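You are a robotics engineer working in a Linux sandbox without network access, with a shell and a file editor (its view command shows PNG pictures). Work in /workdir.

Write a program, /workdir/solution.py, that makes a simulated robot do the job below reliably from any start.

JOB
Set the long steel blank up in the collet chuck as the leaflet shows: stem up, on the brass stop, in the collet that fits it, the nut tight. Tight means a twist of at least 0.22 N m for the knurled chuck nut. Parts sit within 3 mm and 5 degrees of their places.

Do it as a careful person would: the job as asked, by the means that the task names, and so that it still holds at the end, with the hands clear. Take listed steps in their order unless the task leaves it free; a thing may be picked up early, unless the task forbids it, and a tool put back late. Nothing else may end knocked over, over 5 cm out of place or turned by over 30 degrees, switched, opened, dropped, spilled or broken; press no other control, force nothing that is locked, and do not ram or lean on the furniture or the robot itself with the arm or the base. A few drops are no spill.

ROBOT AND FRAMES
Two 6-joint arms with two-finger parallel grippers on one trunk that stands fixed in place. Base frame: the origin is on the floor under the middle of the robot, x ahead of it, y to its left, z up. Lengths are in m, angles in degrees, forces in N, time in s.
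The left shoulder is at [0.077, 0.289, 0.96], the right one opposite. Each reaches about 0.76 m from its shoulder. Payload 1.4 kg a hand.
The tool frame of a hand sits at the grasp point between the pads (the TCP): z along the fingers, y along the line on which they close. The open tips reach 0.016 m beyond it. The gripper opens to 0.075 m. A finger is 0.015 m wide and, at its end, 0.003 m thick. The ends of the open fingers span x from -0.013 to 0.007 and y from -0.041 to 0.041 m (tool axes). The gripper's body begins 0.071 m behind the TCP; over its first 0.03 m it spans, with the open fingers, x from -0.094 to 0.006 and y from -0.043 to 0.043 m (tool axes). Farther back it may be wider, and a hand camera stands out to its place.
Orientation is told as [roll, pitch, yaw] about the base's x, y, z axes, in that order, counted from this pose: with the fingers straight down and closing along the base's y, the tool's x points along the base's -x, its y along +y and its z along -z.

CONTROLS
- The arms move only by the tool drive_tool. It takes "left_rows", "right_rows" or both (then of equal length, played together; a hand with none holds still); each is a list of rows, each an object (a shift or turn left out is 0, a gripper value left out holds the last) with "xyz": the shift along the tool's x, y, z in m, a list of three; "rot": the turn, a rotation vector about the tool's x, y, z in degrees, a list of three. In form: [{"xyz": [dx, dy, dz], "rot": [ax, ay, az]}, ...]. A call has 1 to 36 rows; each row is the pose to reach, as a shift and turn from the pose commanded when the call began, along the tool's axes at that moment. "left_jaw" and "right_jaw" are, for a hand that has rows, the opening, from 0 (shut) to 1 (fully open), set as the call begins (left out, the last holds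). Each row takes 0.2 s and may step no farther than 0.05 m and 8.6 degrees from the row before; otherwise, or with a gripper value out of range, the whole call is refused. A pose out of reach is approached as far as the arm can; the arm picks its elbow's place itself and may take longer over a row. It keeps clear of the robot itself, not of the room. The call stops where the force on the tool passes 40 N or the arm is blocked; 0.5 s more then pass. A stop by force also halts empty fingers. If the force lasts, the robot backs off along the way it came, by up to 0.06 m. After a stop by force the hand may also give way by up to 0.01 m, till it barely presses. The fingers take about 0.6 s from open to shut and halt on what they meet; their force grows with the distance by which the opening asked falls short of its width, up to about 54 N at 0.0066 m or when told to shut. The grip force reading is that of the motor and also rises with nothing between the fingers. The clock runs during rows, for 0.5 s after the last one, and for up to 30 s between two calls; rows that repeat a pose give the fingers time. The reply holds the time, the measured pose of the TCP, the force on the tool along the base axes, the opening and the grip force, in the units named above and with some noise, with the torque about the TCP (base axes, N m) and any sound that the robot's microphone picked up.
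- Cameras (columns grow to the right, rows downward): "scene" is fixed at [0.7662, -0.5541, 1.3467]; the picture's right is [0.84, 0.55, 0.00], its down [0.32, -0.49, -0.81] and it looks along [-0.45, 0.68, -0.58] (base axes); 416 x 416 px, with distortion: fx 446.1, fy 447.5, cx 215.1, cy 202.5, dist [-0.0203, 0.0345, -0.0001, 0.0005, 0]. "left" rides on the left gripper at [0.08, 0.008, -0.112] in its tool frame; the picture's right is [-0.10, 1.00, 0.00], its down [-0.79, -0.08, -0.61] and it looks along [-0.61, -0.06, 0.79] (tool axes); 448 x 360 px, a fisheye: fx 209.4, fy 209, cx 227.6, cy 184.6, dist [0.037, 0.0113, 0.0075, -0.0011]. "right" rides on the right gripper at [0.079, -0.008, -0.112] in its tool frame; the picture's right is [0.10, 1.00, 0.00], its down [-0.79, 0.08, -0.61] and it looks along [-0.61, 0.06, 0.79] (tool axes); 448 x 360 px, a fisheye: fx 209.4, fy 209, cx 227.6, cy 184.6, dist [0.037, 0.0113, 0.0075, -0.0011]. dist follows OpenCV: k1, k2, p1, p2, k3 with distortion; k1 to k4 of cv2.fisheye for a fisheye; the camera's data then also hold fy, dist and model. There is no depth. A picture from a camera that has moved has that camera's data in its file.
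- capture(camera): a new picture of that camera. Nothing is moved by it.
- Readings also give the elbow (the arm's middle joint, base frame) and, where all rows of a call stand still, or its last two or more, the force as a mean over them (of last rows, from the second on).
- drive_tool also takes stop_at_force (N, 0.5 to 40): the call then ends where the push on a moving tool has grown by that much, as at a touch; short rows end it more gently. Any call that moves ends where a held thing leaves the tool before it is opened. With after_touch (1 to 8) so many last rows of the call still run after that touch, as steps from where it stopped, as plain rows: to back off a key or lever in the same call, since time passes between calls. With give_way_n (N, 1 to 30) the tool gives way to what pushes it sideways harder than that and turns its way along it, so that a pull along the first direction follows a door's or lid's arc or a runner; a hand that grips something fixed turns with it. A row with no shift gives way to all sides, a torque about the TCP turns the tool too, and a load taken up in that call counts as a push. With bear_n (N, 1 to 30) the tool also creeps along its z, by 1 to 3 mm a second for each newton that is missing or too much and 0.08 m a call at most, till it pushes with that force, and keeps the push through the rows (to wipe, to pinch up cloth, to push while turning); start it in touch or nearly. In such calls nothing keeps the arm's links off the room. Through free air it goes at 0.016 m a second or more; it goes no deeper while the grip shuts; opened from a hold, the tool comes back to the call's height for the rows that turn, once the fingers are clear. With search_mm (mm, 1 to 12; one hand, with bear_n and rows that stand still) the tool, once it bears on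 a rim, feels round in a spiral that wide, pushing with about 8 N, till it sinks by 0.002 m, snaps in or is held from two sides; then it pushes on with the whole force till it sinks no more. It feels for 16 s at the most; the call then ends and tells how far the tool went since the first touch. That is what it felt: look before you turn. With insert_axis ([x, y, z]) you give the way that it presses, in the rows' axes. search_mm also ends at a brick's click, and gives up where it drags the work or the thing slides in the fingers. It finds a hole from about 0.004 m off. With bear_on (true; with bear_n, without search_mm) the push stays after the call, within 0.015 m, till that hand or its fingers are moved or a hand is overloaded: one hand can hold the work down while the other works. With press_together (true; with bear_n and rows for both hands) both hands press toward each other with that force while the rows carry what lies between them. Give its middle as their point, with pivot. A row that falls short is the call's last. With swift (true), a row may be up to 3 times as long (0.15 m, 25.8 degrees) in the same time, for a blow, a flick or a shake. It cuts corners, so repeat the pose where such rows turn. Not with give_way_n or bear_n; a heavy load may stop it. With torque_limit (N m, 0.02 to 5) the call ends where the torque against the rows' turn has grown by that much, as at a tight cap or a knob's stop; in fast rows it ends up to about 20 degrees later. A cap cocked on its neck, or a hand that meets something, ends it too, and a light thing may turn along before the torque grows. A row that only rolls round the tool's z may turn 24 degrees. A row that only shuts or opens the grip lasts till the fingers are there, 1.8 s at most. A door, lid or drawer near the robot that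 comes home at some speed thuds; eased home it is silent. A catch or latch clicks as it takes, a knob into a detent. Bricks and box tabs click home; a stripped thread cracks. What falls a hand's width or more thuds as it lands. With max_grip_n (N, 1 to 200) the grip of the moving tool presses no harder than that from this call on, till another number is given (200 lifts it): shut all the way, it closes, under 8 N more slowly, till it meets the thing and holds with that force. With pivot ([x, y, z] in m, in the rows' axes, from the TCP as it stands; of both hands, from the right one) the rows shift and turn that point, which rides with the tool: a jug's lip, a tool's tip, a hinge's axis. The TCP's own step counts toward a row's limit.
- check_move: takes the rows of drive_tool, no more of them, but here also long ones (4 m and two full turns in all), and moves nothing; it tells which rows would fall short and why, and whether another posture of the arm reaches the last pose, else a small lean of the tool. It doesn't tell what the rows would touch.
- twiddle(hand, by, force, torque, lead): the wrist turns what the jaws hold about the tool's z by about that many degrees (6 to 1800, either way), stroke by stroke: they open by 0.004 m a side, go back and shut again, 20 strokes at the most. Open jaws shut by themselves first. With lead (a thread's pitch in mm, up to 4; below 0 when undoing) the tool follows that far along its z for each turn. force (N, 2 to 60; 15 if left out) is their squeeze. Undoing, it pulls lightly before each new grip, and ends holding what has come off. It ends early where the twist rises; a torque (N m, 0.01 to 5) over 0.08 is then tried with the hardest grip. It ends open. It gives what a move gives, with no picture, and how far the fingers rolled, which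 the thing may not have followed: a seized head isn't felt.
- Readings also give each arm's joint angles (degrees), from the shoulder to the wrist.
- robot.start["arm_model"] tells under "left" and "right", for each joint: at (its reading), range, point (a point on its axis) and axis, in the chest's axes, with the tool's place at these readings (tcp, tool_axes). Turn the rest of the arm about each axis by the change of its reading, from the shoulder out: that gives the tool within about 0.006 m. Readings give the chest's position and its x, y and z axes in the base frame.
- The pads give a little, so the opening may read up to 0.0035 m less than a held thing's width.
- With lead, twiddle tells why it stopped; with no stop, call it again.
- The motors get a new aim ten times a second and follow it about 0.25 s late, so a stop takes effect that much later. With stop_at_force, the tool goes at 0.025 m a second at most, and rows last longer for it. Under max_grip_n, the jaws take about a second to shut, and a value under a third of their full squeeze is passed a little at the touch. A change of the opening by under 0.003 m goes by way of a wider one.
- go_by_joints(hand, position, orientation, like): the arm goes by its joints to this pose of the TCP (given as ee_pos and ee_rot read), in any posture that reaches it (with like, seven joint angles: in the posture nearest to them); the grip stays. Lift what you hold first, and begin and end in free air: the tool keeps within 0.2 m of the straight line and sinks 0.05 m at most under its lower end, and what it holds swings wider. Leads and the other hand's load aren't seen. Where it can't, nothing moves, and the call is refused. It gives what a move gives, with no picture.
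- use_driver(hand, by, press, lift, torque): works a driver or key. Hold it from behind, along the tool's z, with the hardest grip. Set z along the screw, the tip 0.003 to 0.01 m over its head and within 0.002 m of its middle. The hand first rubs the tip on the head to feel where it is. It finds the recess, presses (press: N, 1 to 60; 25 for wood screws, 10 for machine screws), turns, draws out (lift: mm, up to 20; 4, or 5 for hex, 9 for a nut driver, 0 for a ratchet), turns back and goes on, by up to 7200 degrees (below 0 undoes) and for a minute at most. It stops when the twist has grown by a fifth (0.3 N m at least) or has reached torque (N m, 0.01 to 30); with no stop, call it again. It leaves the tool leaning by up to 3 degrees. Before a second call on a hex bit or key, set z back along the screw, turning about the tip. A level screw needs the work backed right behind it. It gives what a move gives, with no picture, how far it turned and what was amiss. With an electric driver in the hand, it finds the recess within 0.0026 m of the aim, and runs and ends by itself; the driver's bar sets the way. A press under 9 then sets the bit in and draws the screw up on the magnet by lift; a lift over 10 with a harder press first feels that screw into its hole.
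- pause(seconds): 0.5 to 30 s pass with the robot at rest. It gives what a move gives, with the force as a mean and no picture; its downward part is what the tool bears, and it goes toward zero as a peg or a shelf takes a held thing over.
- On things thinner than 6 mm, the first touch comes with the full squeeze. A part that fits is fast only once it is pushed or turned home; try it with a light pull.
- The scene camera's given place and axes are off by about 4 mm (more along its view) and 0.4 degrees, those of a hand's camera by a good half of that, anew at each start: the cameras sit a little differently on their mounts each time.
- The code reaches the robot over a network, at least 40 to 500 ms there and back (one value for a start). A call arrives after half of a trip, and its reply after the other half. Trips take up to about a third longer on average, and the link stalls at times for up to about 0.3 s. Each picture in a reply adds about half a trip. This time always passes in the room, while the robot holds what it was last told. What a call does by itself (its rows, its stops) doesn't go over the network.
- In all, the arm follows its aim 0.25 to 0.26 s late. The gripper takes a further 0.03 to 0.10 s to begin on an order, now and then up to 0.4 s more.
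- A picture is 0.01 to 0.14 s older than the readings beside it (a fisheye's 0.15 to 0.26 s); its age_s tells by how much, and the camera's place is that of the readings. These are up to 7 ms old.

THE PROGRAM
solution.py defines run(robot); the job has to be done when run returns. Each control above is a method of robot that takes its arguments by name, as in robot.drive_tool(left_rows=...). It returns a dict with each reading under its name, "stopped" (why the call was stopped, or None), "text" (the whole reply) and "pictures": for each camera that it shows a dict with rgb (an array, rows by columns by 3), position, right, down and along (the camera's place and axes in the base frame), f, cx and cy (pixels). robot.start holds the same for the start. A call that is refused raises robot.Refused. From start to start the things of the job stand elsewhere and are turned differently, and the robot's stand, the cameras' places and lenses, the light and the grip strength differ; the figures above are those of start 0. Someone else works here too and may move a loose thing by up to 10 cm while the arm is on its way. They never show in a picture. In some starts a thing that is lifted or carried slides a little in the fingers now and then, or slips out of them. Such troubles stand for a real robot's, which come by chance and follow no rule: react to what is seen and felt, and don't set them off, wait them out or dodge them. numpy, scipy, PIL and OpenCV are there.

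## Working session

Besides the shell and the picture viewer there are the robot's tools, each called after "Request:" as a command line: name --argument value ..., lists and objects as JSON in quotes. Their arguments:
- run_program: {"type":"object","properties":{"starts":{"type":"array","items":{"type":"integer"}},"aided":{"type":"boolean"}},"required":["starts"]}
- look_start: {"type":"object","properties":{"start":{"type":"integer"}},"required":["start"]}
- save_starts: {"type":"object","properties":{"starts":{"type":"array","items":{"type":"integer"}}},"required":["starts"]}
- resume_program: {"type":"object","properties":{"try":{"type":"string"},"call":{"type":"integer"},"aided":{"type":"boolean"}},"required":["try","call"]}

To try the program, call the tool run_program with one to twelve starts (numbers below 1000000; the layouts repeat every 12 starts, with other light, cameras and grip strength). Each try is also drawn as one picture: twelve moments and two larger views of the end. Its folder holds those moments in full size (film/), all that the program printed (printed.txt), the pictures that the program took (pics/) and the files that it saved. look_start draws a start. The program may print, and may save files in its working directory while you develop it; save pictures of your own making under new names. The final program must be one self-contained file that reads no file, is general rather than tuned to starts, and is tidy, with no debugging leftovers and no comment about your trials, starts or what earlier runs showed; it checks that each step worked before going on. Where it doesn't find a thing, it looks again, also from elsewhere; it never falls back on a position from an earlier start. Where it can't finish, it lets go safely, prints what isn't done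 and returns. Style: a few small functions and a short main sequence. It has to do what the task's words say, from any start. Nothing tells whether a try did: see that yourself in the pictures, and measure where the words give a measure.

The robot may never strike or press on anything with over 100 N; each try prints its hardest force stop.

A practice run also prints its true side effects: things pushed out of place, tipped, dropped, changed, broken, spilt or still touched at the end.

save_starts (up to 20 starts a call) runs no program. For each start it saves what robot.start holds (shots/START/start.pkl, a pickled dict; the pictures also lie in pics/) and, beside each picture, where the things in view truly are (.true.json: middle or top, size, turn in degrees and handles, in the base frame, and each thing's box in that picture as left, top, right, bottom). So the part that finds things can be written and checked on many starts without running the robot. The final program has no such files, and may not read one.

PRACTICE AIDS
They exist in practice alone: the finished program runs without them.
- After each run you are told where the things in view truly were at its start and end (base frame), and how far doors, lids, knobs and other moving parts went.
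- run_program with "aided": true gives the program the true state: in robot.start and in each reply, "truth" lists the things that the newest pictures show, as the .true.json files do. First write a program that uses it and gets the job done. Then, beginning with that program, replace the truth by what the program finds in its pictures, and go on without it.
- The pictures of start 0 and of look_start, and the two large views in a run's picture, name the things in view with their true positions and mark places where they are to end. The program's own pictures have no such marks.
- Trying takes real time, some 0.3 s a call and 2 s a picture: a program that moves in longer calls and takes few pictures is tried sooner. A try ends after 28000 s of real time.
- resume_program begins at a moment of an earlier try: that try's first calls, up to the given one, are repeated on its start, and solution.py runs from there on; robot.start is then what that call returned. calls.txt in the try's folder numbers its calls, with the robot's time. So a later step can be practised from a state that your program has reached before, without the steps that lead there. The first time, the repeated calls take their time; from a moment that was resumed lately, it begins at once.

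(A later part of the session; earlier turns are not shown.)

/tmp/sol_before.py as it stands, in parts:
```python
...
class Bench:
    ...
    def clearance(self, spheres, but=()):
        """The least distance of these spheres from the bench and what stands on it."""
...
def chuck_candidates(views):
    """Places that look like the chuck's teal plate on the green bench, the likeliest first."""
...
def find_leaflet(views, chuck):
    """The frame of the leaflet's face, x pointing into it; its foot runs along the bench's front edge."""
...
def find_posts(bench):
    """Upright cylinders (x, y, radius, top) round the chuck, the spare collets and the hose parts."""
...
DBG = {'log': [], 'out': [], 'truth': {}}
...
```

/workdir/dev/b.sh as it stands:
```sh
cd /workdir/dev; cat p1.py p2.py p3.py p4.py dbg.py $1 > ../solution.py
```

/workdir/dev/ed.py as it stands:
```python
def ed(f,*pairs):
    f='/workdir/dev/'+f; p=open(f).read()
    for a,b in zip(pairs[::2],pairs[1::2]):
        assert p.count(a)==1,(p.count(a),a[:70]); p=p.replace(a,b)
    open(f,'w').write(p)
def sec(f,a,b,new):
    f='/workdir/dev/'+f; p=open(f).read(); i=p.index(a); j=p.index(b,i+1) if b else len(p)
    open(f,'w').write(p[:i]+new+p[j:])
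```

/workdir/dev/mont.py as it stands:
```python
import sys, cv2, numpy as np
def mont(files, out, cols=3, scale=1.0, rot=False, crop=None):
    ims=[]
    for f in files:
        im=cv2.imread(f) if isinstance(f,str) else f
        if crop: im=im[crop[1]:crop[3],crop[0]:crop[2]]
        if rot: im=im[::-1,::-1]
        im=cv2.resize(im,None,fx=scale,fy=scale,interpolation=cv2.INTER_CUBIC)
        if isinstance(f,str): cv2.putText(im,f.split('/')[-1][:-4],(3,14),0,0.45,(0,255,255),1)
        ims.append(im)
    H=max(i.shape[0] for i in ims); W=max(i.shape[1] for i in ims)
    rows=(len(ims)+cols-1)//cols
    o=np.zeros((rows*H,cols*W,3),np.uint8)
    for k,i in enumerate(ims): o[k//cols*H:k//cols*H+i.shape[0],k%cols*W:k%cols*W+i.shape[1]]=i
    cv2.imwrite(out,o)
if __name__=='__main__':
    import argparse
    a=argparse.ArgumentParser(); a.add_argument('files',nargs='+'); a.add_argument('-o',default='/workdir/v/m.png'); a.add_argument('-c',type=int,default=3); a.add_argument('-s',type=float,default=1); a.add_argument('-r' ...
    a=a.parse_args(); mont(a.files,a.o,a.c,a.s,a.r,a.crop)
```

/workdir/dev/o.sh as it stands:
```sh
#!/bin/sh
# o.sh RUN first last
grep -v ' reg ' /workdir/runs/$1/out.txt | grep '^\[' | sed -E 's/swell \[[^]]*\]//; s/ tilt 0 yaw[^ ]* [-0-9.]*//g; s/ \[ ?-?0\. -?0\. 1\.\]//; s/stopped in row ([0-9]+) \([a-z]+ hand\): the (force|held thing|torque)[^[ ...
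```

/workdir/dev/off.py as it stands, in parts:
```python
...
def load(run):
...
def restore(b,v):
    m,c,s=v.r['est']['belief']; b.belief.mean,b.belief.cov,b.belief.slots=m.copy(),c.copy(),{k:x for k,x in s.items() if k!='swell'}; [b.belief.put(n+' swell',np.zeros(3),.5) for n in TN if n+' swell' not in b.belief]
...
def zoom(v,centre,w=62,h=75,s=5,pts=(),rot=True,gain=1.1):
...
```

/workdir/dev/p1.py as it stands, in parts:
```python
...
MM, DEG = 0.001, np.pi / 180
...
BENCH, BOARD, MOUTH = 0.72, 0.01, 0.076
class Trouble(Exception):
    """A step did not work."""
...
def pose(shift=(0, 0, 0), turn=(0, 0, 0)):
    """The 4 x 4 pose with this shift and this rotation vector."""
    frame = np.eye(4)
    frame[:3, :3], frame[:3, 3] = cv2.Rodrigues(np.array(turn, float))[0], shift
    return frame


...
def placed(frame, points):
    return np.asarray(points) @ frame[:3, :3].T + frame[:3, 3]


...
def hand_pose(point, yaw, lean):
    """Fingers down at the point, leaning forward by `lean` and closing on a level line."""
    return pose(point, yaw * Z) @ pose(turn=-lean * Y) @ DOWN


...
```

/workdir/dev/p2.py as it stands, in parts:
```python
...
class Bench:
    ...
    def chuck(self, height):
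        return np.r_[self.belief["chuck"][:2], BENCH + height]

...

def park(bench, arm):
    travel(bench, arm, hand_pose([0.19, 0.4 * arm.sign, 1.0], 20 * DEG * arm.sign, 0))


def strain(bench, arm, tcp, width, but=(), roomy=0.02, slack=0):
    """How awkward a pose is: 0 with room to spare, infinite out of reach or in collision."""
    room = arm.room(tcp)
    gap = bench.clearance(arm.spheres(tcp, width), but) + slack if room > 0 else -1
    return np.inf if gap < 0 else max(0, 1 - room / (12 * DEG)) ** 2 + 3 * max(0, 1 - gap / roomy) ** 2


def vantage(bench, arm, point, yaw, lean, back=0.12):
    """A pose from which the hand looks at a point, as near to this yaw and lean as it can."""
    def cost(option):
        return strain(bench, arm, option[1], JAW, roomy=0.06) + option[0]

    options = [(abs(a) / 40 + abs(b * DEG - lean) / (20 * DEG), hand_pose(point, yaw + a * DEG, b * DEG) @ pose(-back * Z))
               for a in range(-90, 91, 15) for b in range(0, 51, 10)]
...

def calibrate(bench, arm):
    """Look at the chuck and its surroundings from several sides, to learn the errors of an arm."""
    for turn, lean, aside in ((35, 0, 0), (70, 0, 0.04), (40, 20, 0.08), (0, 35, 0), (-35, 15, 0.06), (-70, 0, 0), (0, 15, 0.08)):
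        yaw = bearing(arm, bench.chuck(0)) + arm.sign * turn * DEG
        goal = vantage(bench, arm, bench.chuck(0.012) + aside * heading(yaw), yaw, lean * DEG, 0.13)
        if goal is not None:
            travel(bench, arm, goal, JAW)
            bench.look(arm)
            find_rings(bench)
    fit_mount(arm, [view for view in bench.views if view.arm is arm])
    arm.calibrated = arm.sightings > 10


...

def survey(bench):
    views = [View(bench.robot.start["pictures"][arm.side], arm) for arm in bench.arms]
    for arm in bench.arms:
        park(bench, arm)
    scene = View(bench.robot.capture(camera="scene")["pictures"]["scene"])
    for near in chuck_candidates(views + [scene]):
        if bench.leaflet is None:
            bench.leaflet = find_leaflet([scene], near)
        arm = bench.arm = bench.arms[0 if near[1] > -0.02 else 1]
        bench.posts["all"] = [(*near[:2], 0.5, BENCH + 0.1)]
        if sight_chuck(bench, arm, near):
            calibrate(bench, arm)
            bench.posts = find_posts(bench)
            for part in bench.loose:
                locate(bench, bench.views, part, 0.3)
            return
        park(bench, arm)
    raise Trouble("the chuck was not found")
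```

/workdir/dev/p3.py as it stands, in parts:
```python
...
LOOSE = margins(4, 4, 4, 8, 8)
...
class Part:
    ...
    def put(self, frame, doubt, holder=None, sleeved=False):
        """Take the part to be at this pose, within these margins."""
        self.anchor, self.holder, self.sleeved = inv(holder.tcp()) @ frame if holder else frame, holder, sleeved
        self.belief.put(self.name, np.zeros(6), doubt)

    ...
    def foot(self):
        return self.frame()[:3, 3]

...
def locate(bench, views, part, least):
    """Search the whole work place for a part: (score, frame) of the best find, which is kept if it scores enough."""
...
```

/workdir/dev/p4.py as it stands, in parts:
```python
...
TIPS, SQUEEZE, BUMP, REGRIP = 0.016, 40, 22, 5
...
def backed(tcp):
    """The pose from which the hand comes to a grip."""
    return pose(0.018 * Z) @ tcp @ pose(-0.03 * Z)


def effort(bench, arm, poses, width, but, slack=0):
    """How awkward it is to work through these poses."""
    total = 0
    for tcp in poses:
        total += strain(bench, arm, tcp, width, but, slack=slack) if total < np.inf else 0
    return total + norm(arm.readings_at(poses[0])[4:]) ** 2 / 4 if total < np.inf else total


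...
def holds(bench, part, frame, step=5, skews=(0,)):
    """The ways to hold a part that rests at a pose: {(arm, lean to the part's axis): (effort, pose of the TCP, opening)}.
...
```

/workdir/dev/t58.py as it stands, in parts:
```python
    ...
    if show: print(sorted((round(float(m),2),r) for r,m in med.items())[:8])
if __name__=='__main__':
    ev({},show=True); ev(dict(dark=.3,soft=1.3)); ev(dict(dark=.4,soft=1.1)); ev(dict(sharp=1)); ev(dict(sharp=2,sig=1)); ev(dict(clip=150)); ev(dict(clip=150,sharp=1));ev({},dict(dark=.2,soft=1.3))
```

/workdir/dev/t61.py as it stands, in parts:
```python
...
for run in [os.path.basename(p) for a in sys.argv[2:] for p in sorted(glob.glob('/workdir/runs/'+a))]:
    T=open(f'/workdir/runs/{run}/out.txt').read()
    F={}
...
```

View /workdir/runs/036_start99/film.png

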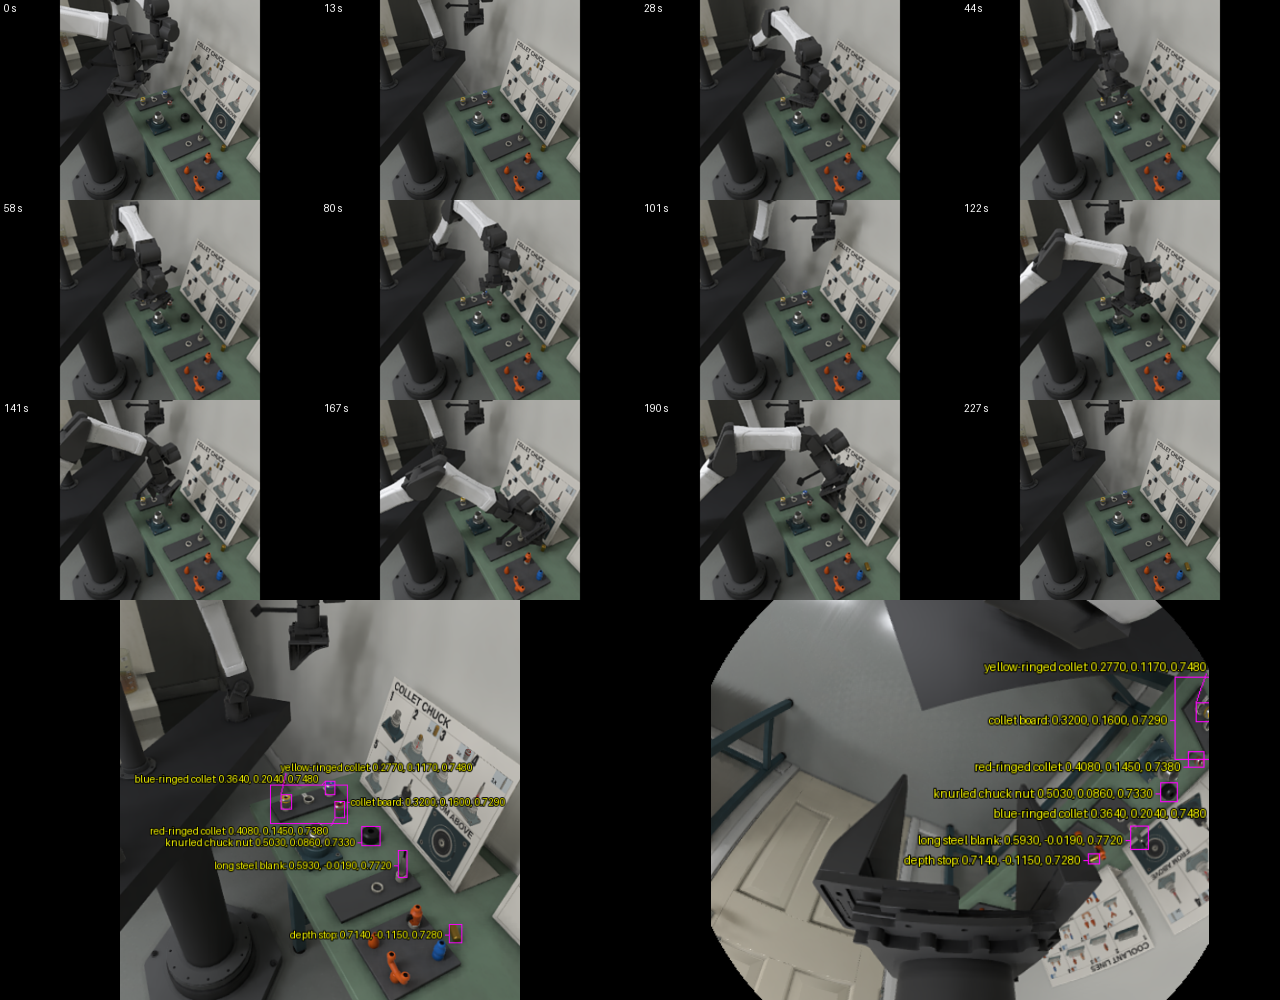

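```bash
cd /workdir/runs; for d in $(ls -d 02[2-9]* 03* | sort -V); do inj=$(grep -c DROP $d/out.txt); s=$(grep -h "Stopped\|CRASH\|not clear" $d/printed.txt | cut -c1-70); sl=$(grep -h "slipped" $d/printed.txt | awk '{printf "%s ",$2}'); if [ -n "$s$sl" ]; then echo "$d inj=$inj slip: $sl $s"; fi; done | grep "inj=0"; ls -d 02[2-9]* 03* | while read d; do grep -c DROP $d/out.txt; done | sort | uniq -c; cat /workdir/dev/off.py; cat /workdir/dev/inj.py /workdir/dev/inj2.py
```

```text
027_start31 inj=0 slip: nut  
027_start33 inj=0 slip: stop collet collet collet  Stopped, since the arm was stopped on its way: stopped in row 14 (righ
027_start35 inj=0 slip: collet  
028_start33 inj=0 slip:  Stopped, since the blank could not be brought to the chuck. Not done: 
028_start37 inj=0 slip: collet  
028_start43 inj=0 slip:  Stopped, since the blank was not found. Not done: the blank is not on 
028_start44 inj=0 slip: collet  
029_start48 inj=0 slip: collet  
029_start52 inj=0 slip: collet collet blank  Stopped, since the blank is out of reach. Not done: the blank is not o
032_start69 inj=0 slip: collet collet  
032_start72 inj=0 slip: nut  
032_start73 inj=0 slip: nut  
032_start76 inj=0 slip:  Stopped, since the chuck was not found. Not done: the stop is not on t
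032_start77 inj=0 slip: collet  
032_start78 inj=0 slip: stop collet  
032_start80 inj=0 slip: nut  
035_start37 inj=0 slip: blank  
035_start69 inj=0 slip: stop  
036_start91 inj=0 slip: blank  
036_start99 inj=0 slip: stop  Stopped, since the stop is out of reach. Not done: the stop is not on 
036_start102 inj=0 slip: stop  
     73 0
     19 1
      5 2
      6 3
     22 4
import sys,pickle,os,glob; sys.path.insert(0,'/workdir'); sys.path.insert(0,'/workdir/dev')
from solution import *
import solution as S
from mont import mont
class R0:
    def __init__(s,start): s.start=start
def load(run):
    start,L=pickle.load(open(glob.glob(f'/workdir/runs/{run}/log.pkl')[0],'rb'))
    b=Bench(R0(start)); V=[]
    for i,(name,kw,r) in enumerate(L):
        if name=='capture':
            c=kw['camera']; arm={'left':b.arms[0],'right':b.arms[1]}.get(c)
            v=View(r['pictures'][c],arm); v.i=i+1; v.r=r; v.name=c; V.append(v)
        elif 'left_ee_pos' in r:
            for a in b.arms: a.note(r)
    return b,V,L
def restore(b,v):
    m,c,s=v.r['est']['belief']; b.belief.mean,b.belief.cov,b.belief.slots=m.copy(),c.copy(),{k:x for k,x in s.items() if k!='swell'}; [b.belief.put(n+' swell',np.zeros(3),.5) for n in TN if n+' swell' not in b.belief]
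def bgr(x): return np.ascontiguousarray(np.clip(np.nan_to_num(x),0,255).astype(np.uint8)[...,::-1])
def zoom(v,centre,w=62,h=75,s=5,pts=(),rot=True,gain=1.1):
    c=(v.pixels(centre) if len(centre)==3 else np.array(centre)).round().astype(int)
    im=cv2.copyMakeBorder(bgr(v.rgb*gain),300,300,300,300,0)[300+c[1]-h:300+c[1]+h,300+c[0]-w:300+c[0]+w]
    im=cv2.resize(im,None,fx=s,fy=s,interpolation=cv2.INTER_CUBIC)
    cols=[(0,255,255),(255,0,255),(0,255,0),(255,128,0)]
    for k,P in enumerate(pts):
        P=np.asarray(P)
        for p in (v.pixels(P) if P.shape[-1]==3 else P):
            q=(p-c+[w,h]+.5)*s-.5; cv2.circle(im,(int(round(q[0])),int(round(q[1]))),1,cols[k%4],-1)
    return np.ascontiguousarray(im[::-1,::-1]) if rot else im
TN={'stop':'depth stop','collet':'red-ringed collet','blank':'long steel blank','nut':'knurled chuck nut'}
def truth(L,upto=None):
    T={}
    for n,kw,r in L[:upto]: T.update({t['name']:t for t in r.get('truth',[])})
    return T
def recal(run,n=8):
    b,V,L=load(run); scene=V[0]; near=next(chuck_candidates([scene])); b.leaflet=find_leaflet([scene],near); S.DBG['log']=[[0,0,{}]]
    for k in range(1,len(V),8):
        W=V[k:k+8]; arm=W[0].arm
        if k>n or arm.calibrated or len(W)<8: break
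        it=iter(W)
        def view():
            v=next(it); arm.q=v.q; keep = np.exp(-abs(arm.q - arm.seen_at).max() / (30 * DEG) - 0.06); b.belief.loosen(arm.errors[2], arm.PLAY*[2,1,1,1,1,1] * np.sqrt(1 - keep ** 2), keep); arm.seen_at=arm.q; return v
        arm.view=view; t=S.travel; S.travel=lambda *a:None; va=S.vantage; S.vantage=lambda *a:1
        S.sight_chuck(b,arm,near); S.calibrate(b,arm); S.travel=t; S.vantage=va
    return b,V,L


# ---- drops put in for practice
_travel, _seat = travel, seat
def travel(bench, arm, goal, width=None):
    if arm.held and arm.held.name in DBG['drop']:
        DBG['drop'].remove(arm.held.name); way = route(bench, arm, goal, 0); k = min(DBG['rng'].integers(1, 12), len(way) - 1)
        arm.drive(way[:k]); part, arm.held = arm.held, None
        arm.drive(way[k:k + 2], 2 * part.radius + 0.006); log('DROP', part.name, part.foot() * 1000); arm.held = part
        arm.drive([arm.tcp()], 0)
    _travel(bench, arm, goal, width)
def seat(bench, part):
    if 'drop' not in DBG or part.name == 'stop':
        DBG['rng'] = np.random.default_rng(int(bench.robot.start['pictures']['left']['rgb'].sum())); DBG['drop'] = list(DROPS); DBG['failed'] = 0
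    try: _seat(bench, part)
    except Trouble as e:
        print('FAIL', e); log('FAIL', e)
        if bench.arm.held: put_down(bench)
        DBG['failed'] = 1
_is_seated = is_seated
def is_seated(bench, part):
    near = norm((part.foot() - bench.chuck(part.drop))) < 0.008
    return _is_seated(bench, part) or DBG['failed'] and near
def tighten(bench, nut): pass
DROPS = ('stop', 'collet', 'blank', 'nut')


# ---- drops put in for practice
_travel, _seat = travel, seat
def travel(bench, arm, goal, width=None):
    if arm.held and arm.held.name in DBG['drop']:
        DBG['drop'].remove(arm.held.name); way = route(bench, arm, goal, 0); k = min(DBG['rng'].integers(1, 12), len(way) - 1)
        arm.drive(way[:k]); part, arm.held = arm.held, None
        arm.drive(way[k:k + 2], 2 * part.radius + 0.006); log('DROP', part.name, part.foot() * 1000); arm.held = part
        arm.drive([arm.tcp()], 0)
    _travel(bench, arm, goal, width)
def seat(bench, part):
    if 'drop' not in DBG or part.name == 'stop':
        DBG['rng'] = np.random.default_rng(int(bench.robot.start['pictures']['left']['rgb'].sum())); DBG['drop'] = list(DROPS); DBG['failed'] = 0
    if part.name == 'nut': return
    try: _seat(bench, part)
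    except Trouble as e:
        print('FAIL', e); log('FAIL', e)
        if bench.arm.held: put_down(bench)
        DBG['failed'] = 1
_is_seated = is_seated
def is_seated(bench, part):
    near = norm((part.foot() - bench.chuck(part.drop))) < 0.008
    return _is_seated(bench, part) or DBG['failed'] and near
def tighten(bench, nut): pass
DROPS = ('blank',)
```

```bash
cd /workdir/dev; cat t61.py; cat > t63.py <<'E'
from off import *
import re, time
rng=np.random.default_rng(0)
def bench_of(run):
    b,V,L=load(run); T=open(f'/workdir/runs/{run}/out.txt').read(); S.DBG['log']=[[0,0,{}]]
    k=int(re.search(r'\[(\d+)\] plan stop',T)[1]); W=[v for v in V if v.i<=k and v.arm]
    restore(b,W[-1]); b.views=W; scene=V[0]; b.leaflet=find_leaflet([scene],next(chuck_candidates([scene]))); b.posts=find_posts(b)
    for p in b.loose:
        m=re.search(r'locate %s \S+ \[([^]]*)\]'%p.name,T); c=np.array(m[1].split(),float)/1000
        p.put(pose(c-p.length/2*Z),LOOSE)
    return b
def samples(b,p,n):
    c=p.foot(); out=[]
    while len(out)<n:
        at=c*[1,1,0]+np.r_[rng.normal(0,.035,2),BENCH+p.radius]; yaw=rng.uniform(0,360)
        f=pose(at,yaw*DEG*Z)@pose(turn=90*DEG*Y)@pose(-p.length/2*Z)
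        sp=placed(f,np.linspace(0,p.length*Z,5))
        if b.clearance(np.c_[sp+.005*Z,np.full(5,min(p.radius,.01))],[p.name])>0: out.append(f)
    return out
if __name__=='__main__':
    res=[]
    for run in sorted(glob.glob('/workdir/runs/03[256]*')):
        run=run.split('/')[-1]
        try: b=bench_of(run)
        except Exception as e: print(run,e); continue
        for p in list(b.loose)[:3]:
            for f in samples(b,p,3):
                sk=(0, 20, -20, 40, -40) if p.name=='blank' else (0,)
                ok=any(holds(b,p,f,5,(s,)) for s in sk)
                res.append((run,p.name,f,ok))
            b.loose.remove(p)
    pickle.dump(res,open('cov.pkl','wb'))
    for n in ('stop','collet','blank'): print(n,np.mean([r[3] for r in res if r[1]==n]),len([r for r in res if r[1]==n]))
E
time python3 t63.py
```

```text
# offline relocation of one part wherever it was hunted: t60.py part 'PREFIX*'
from off import *
import re,time
name=sys.argv[1]
for run in [os.path.basename(p) for a in sys.argv[2:] for p in sorted(glob.glob('/workdir/runs/'+a))]:
    T=open(f'/workdir/runs/{run}/out.txt').read()
    F={}
    for m in re.finditer(r'\[(\d+)\] locate '+name+r' (\S+).*:(\[.*\]) tilt (\d+)',T):
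        if int(m[4])<=20 and int(m[1])>45 and float(m[3].strip('[]').split()[2])>700: F.setdefault(m[3],[]).append((int(m[1]),m[2]))
    if not F: continue
    b,V,L=recal(run); b.posts=find_posts(b)
    for call,old in [c for f in F.values() for c in f[:1]]:
        W=[v for v in V[1:] if v.i<=call][-4:]; restore(b,W[-1])
        part=[p for p in b.loose if p.name==name][0]; part.anchor=None; part.fallen=True; S.DBG['out']=[]; t=time.time()
        sc=[]; fv=S.fit_views
        def rec(views,part,frame,again=True):
            r=fv(views,part,frame,again)
            if again: sc.append((round(float(r),2),int(np.arccos(part.frame()[2,2])/DEG),int(np.arctan2(*part.frame()[1::-1,2])/DEG)))
            return r
        S.fit_views=rec; score,frame=locate(b,W,part,0); S.fit_views=fv
        TT=truth(L,call); c=TT['collet board']; ch=placed(pose(c['centre'],c['yaw']*DEG*Z),[0.160,-0.054,0]); tp=TT[TN[name]]; true=np.array(tp['centre'])-np.r_[ch[:2],BENCH]+b.chuck(0)
        e=(placed(part.frame(),part.length/2*Z)-true)*1000 if score else np.full(3,999); tilt=np.arccos(part.frame()[2,2])/DEG if score else 0
        ok=norm(e)<8 and abs(tilt-tp['tilt'])<15
        O=S.DBG['out']; k=[i for i,l in enumerate(O) if 'fit_views' in l]
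        print(run[:3]+run[9:],call,old,'%.2f'%score,e.round(),round(tilt),tp['tilt'],'' if ok else 'WRONG',sorted(sc[:-1])[::-1][:3],flush=True)
032_start76 'NoneType' object is not subscriptable
stop 0.9354838709677419 93
collet 1.0 93
blank 0.956989247311828 93
real	3m8.978s
user	3m6.629s
sys	0m0.991s
```

```bash
cd /workdir/dev; cat > t64.py <<'E'
from t63 import *
res=pickle.load(open('cov.pkl','rb'))
for run,name,f,ok in res:
    if ok: continue
    b=bench_of(run); 
    while b.loose[0].name!=name: b.loose.pop(0)
    p=b.loose[0]; mid=placed(f,p.length/2*Z); yaw=np.arctan2(f[1,2],f[0,2])
    out=[s for s in ((60,-60,70,-70) if name=='blank' else (15,-15,30,-30)) if holds(b,p,f,5,(s,))]
    ends=[]
    if name=='stop':
        for arm,side,lean in product(b.arms,(90,-90),range(0,61,5)):
            t=hand_pose(mid,yaw+side*DEG,lean*DEG)@pose((.004-TIPS)*Z)
            if effort(b,arm,[t,backed(t)],.046,[name])<np.inf: ends.append(lean)
    print(run,name,mid.round(3),round(yaw/DEG),out,ends)
E
time python3 t64.py; sh o.sh 029_start52 150 400 | grep 'locate blank'
```

```text
032_start71 blank [ 0.66 -0.04  0.73] 96 [70, -70] []
032_start73 blank [ 0.66 -0.05  0.73] -82 [60, 70] []
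032_start75 stop [ 0.74 -0.05  0.73] -31 [] []
032_start75 stop [ 0.65 -0.03  0.73] -44 [] []
035_start35 blank [ 0.6  -0.07  0.73] -60 [-70] []
036_start95 blank [ 0.65 -0.08  0.73] 92 [60, -60, 70, -70] []
036_start96 stop [ 0.64 -0.09  0.73] 68 [] []
036_start99 stop [ 0.65 -0.01  0.73] 6 [-30] []
036_start99 stop [ 0.72 -0.07  0.73] -140 [] []
036_start99 stop [ 0.66 -0.04  0.73] -57 [] []
[227] locate blank 0.42 [605.1 -1. 896.1] [ 0. -0.01 1. ] blank:[629. 46. 730.] tilt 100 yaw 130.0
[241] locate blank 0.41 [631. 45.8 728.8] [ 0.1 0.96 -0.25] blank:[629. 46. 730.] tilt 100 yaw 130.0
real	0m19.684s
user	0m19.325s
sys	0m0.298s
```

```bash
cd /workdir/dev; cat zf.py; for r in 036_start102 035_start69 032_start78; do sh o.sh $r 40 140 | grep 'locate stop\|plan stop\|width\|brass\|truth' | cut -c1-140; done; grep -l "stop:.* tilt 90" ../runs/0*/out.txt | head -20
```

```text
# zf.py half cols RUN:first:last ... : zooms on the last fit of each view
from off import *
h,cols=int(sys.argv[1]),int(sys.argv[2]); tiles=[]
for a in sys.argv[3:]:
    run,lo,hi=a.split(':'); b,V,L=load(run)
    for v in V:
        F=v.r.get('fits',[])
        if int(lo)<=v.i<=int(hi) and F:
            t=zoom(v,np.clip(F[-1][4],0,440),h,h,min(8,700/h/cols),pts=[F[-1][2],F[-1][3]],gain=1.3); cv2.putText(t,f"{run[9:]}:{v.i} {F[-1][5]:.2f}",(2,14),0,.5,(0,255,255)); tiles.append(t)
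mont(tiles,'/workdir/v/m.png',cols,1)
[47] locate stop 0.91 [340. 432.4 735.1] None
[47] plan stop left 0 [0. 0.] [ 26.2 36.94 111.8 29.18 -0.04 7.23] roll 0 spare 18 
[63] width 15.100000000000001
[65] truth None None None None
[76] locate stop 0.91 [342.2 432.3 735.8] None
[76] plan stop left 0 [0. 0.] [ 25.93 36.8 111.63 29.42 0.01 7.51] roll 0 spare 18 
[89] width 15.2
[102] truth None None None None
[106] brass True
[120] width 24.0
[133] truth None None None None
[56] width 15.100000000000001
[59] truth stop:[475. 38. 728.] tilt 90 yaw -54.0 collet:[395. 130. 738.] blank:[587. 39. 772.] nut:[685. -32. 733.]
[73] locate stop 0.95 [483.1 38.6 727.4] [-0.81 -0.59 0. ] stop:[475. 38. 728.] tilt 90 yaw -54.0
[73] plan stop right -55 [7.11 2.81] [35.36 52.82 89.45 1.87 8.74 -5.1 ] roll 10 spare 18 
[119] width 15.299999999999999
[131] truth stop:[395. 9. 755.] collet:[395. 130. 738.] blank:[587. 39. 772.] nut:[685. -32. 733.]
[135] brass True
[43] width 15.299999999999999
[46] truth stop:[420. 450. 728.] tilt 90 yaw 13.0 collet:[427. 238. 738.] blank:[573. 371. 772.] nut:[266. 356. 733.]
[58] locate stop 0.88 [404.3 448.2 729.3] [-0.22 0.98 -0.01] stop:[420. 450. 728.] tilt 90 yaw 13.0
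[58] plan stop left -55 [6.15 2.2 ] [ 34.01 50.61 91.28 51.07 -32.68 -112.3 ] roll 0 spare 18 
[73] width 15.100000000000001
[88] truth stop:[360. 327. 755.] collet:[427. 238. 738.] blank:[573. 371. 772.] nut:[266. 356. 733.]
[92] brass True
[106] width 24.7
[108] truth stop:[360. 327. 755.] collet:[426. 236. 738.] blank:[573. 371. 772.] nut:[266. 356. 733.]
[132] width 24.2
../runs/022_start12/out.txt
../runs/022_start13/out.txt
../runs/022_start16/out.txt
../runs/022_start18/out.txt
../runs/024_start15/out.txt
../runs/024_start16/out.txt
../runs/024_start17/out.txt
../runs/024_start19/out.txt
../runs/024_start21/out.txt
../runs/024_start22/out.txt
../runs/025_start15/out.txt
../runs/025_start16/out.txt
../runs/025_start17/out.txt
../runs/025_start18/out.txt
../runs/025_start22/out.txt
../runs/026_start16/out.txt
../runs/026_start17/out.txt
../runs/026_start18/out.txt
../runs/026_start20/out.txt
../runs/026_start22/out.txt
```

```bash
cd /workdir/dev; cat > t65.py <<'E'
from off import *
tiles=[]
for run,lo,hi in (('035_start69',44,135),('032_start78',30,92)):
    b,V,L=load(run); T=[]
    for v in V:
        F=[f for f in v.r.get('fits',[]) if f[0]=='stop']
        if lo<=v.i<=hi and F:
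            t=zoom(v,np.clip(F[-1][4],0,440),26,26,4,gain=1.3); cv2.putText(t,f"{run[9:]}:{v.i}",(2,14),0,.5,(0,255,255)); T.append(t)
    idx=np.unique(np.linspace(0,len(T)-1,12).astype(int)); tiles+=[T[i] for i in idx]
mont(tiles,'/workdir/v/m.png',6,1)
E
python3 t65.py; ls /workdir/v | head -50
```

```text
a.png
all_left.png
all_right.png
all_scene.png
b.png
m.png
m2.png
```

View /workdir/v/m.png

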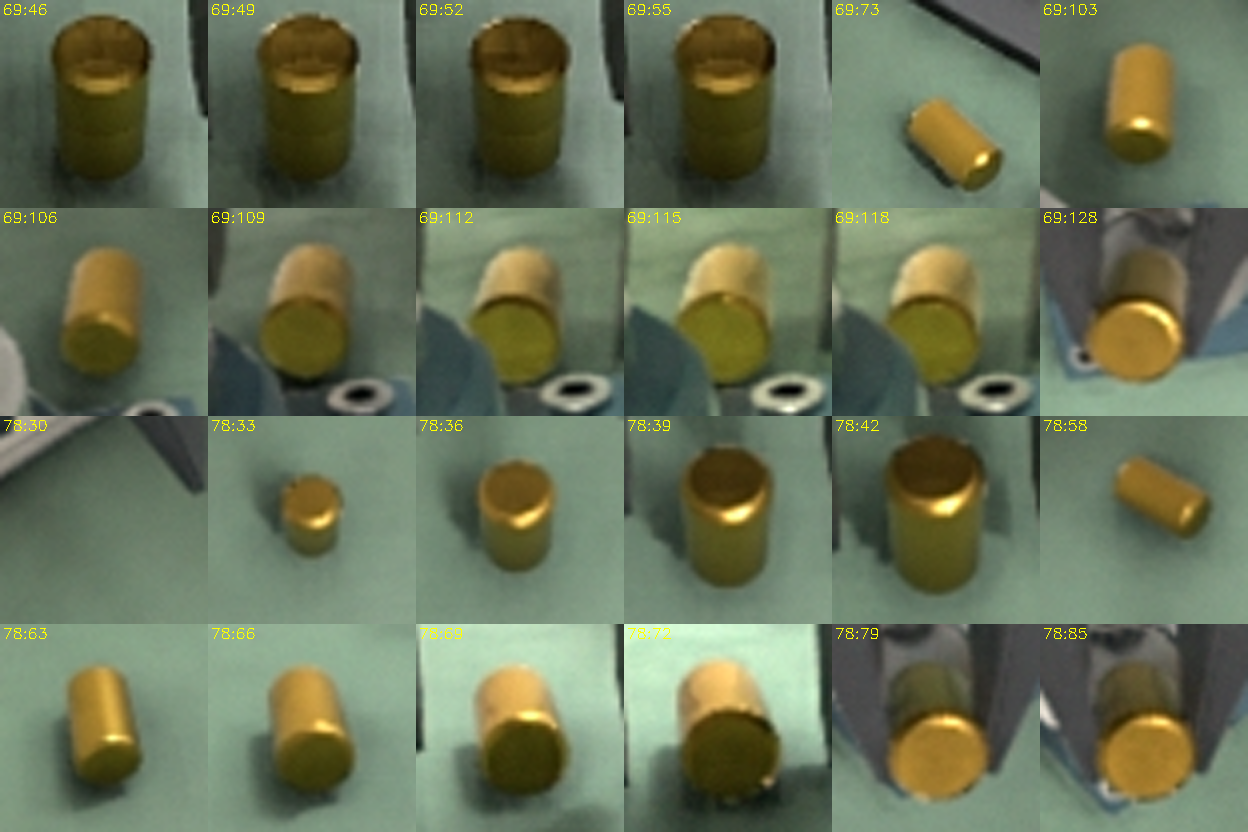

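```bash
cd /workdir/dev; python3 - <<'E'
from ed import *
ed('p2.py',"""            calibrate(bench, arm)
            bench.posts = find_posts(bench)
            for part in bench.loose:
                locate(bench, bench.views, part, 0.3)
            return
        park(bench, arm)
    raise Trouble("the chuck was not found")
""","""            return
        park(bench, arm)
    raise Trouble("the chuck was not found")


def survey(bench):
    \"\"\"Find the chuck, what stands round it and the four parts.\"\"\"
    find_chuck(bench)
    calibrate(bench, bench.arm)
    if bench.leaflet is None:
        bench.leaflet = find_leaflet(bench.views, bench.chuck(0))
    if bench.leaflet is None:
        raise Trouble("the leaflet was not found")
    bench.posts = find_posts(bench)
    for part in bench.loose:
        locate(bench, bench.views, part, 0.3)
""","""def survey(bench):
    views = [""","""def find_chuck(bench):
    \"\"\"Take a close look at one likely place after another, until one is the chuck.\"\"\"
    views = [""")
E
sh b.sh; cat > t66.py <<'E'
from off import *
import re
for run in sorted(glob.glob('/workdir/runs/036*')):
    run=run.split('/')[-1]; b,V,L=load(run); W=[v for v in V if v.arm][:8]; restore(b,W[-1])
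    a=find_leaflet([V[0]],next(chuck_candidates([V[0]]))); c=find_leaflet(W,b.chuck(0))
    f=lambda F: None if F is None else (round(np.arctan2(F[1,0],F[0,0])/DEG), round(-placed(inv(F),b.chuck(0))[0]*1000))
    print(run,f(a),f(c))
E
python3 t66.py
```

```text
036_start100 (3, 197) (3, 201)
036_start101 (44, 215) (46, 213)
036_start102 (45, 235) (46, 213)
036_start91 (44, 212) (46, 210)
036_start92 (45, 222) (46, 215)
036_start93 (46, 205) (47, 213)
036_start94 (45, 212) (46, 215)
036_start95 (0, 226) (1, 213)
036_start96 (46, 181) (47, 187)
036_start97 (45, 214) (46, 215)
036_start98 (45, 226) (46, 221)
036_start99 (43, 198) (43, 196)
```

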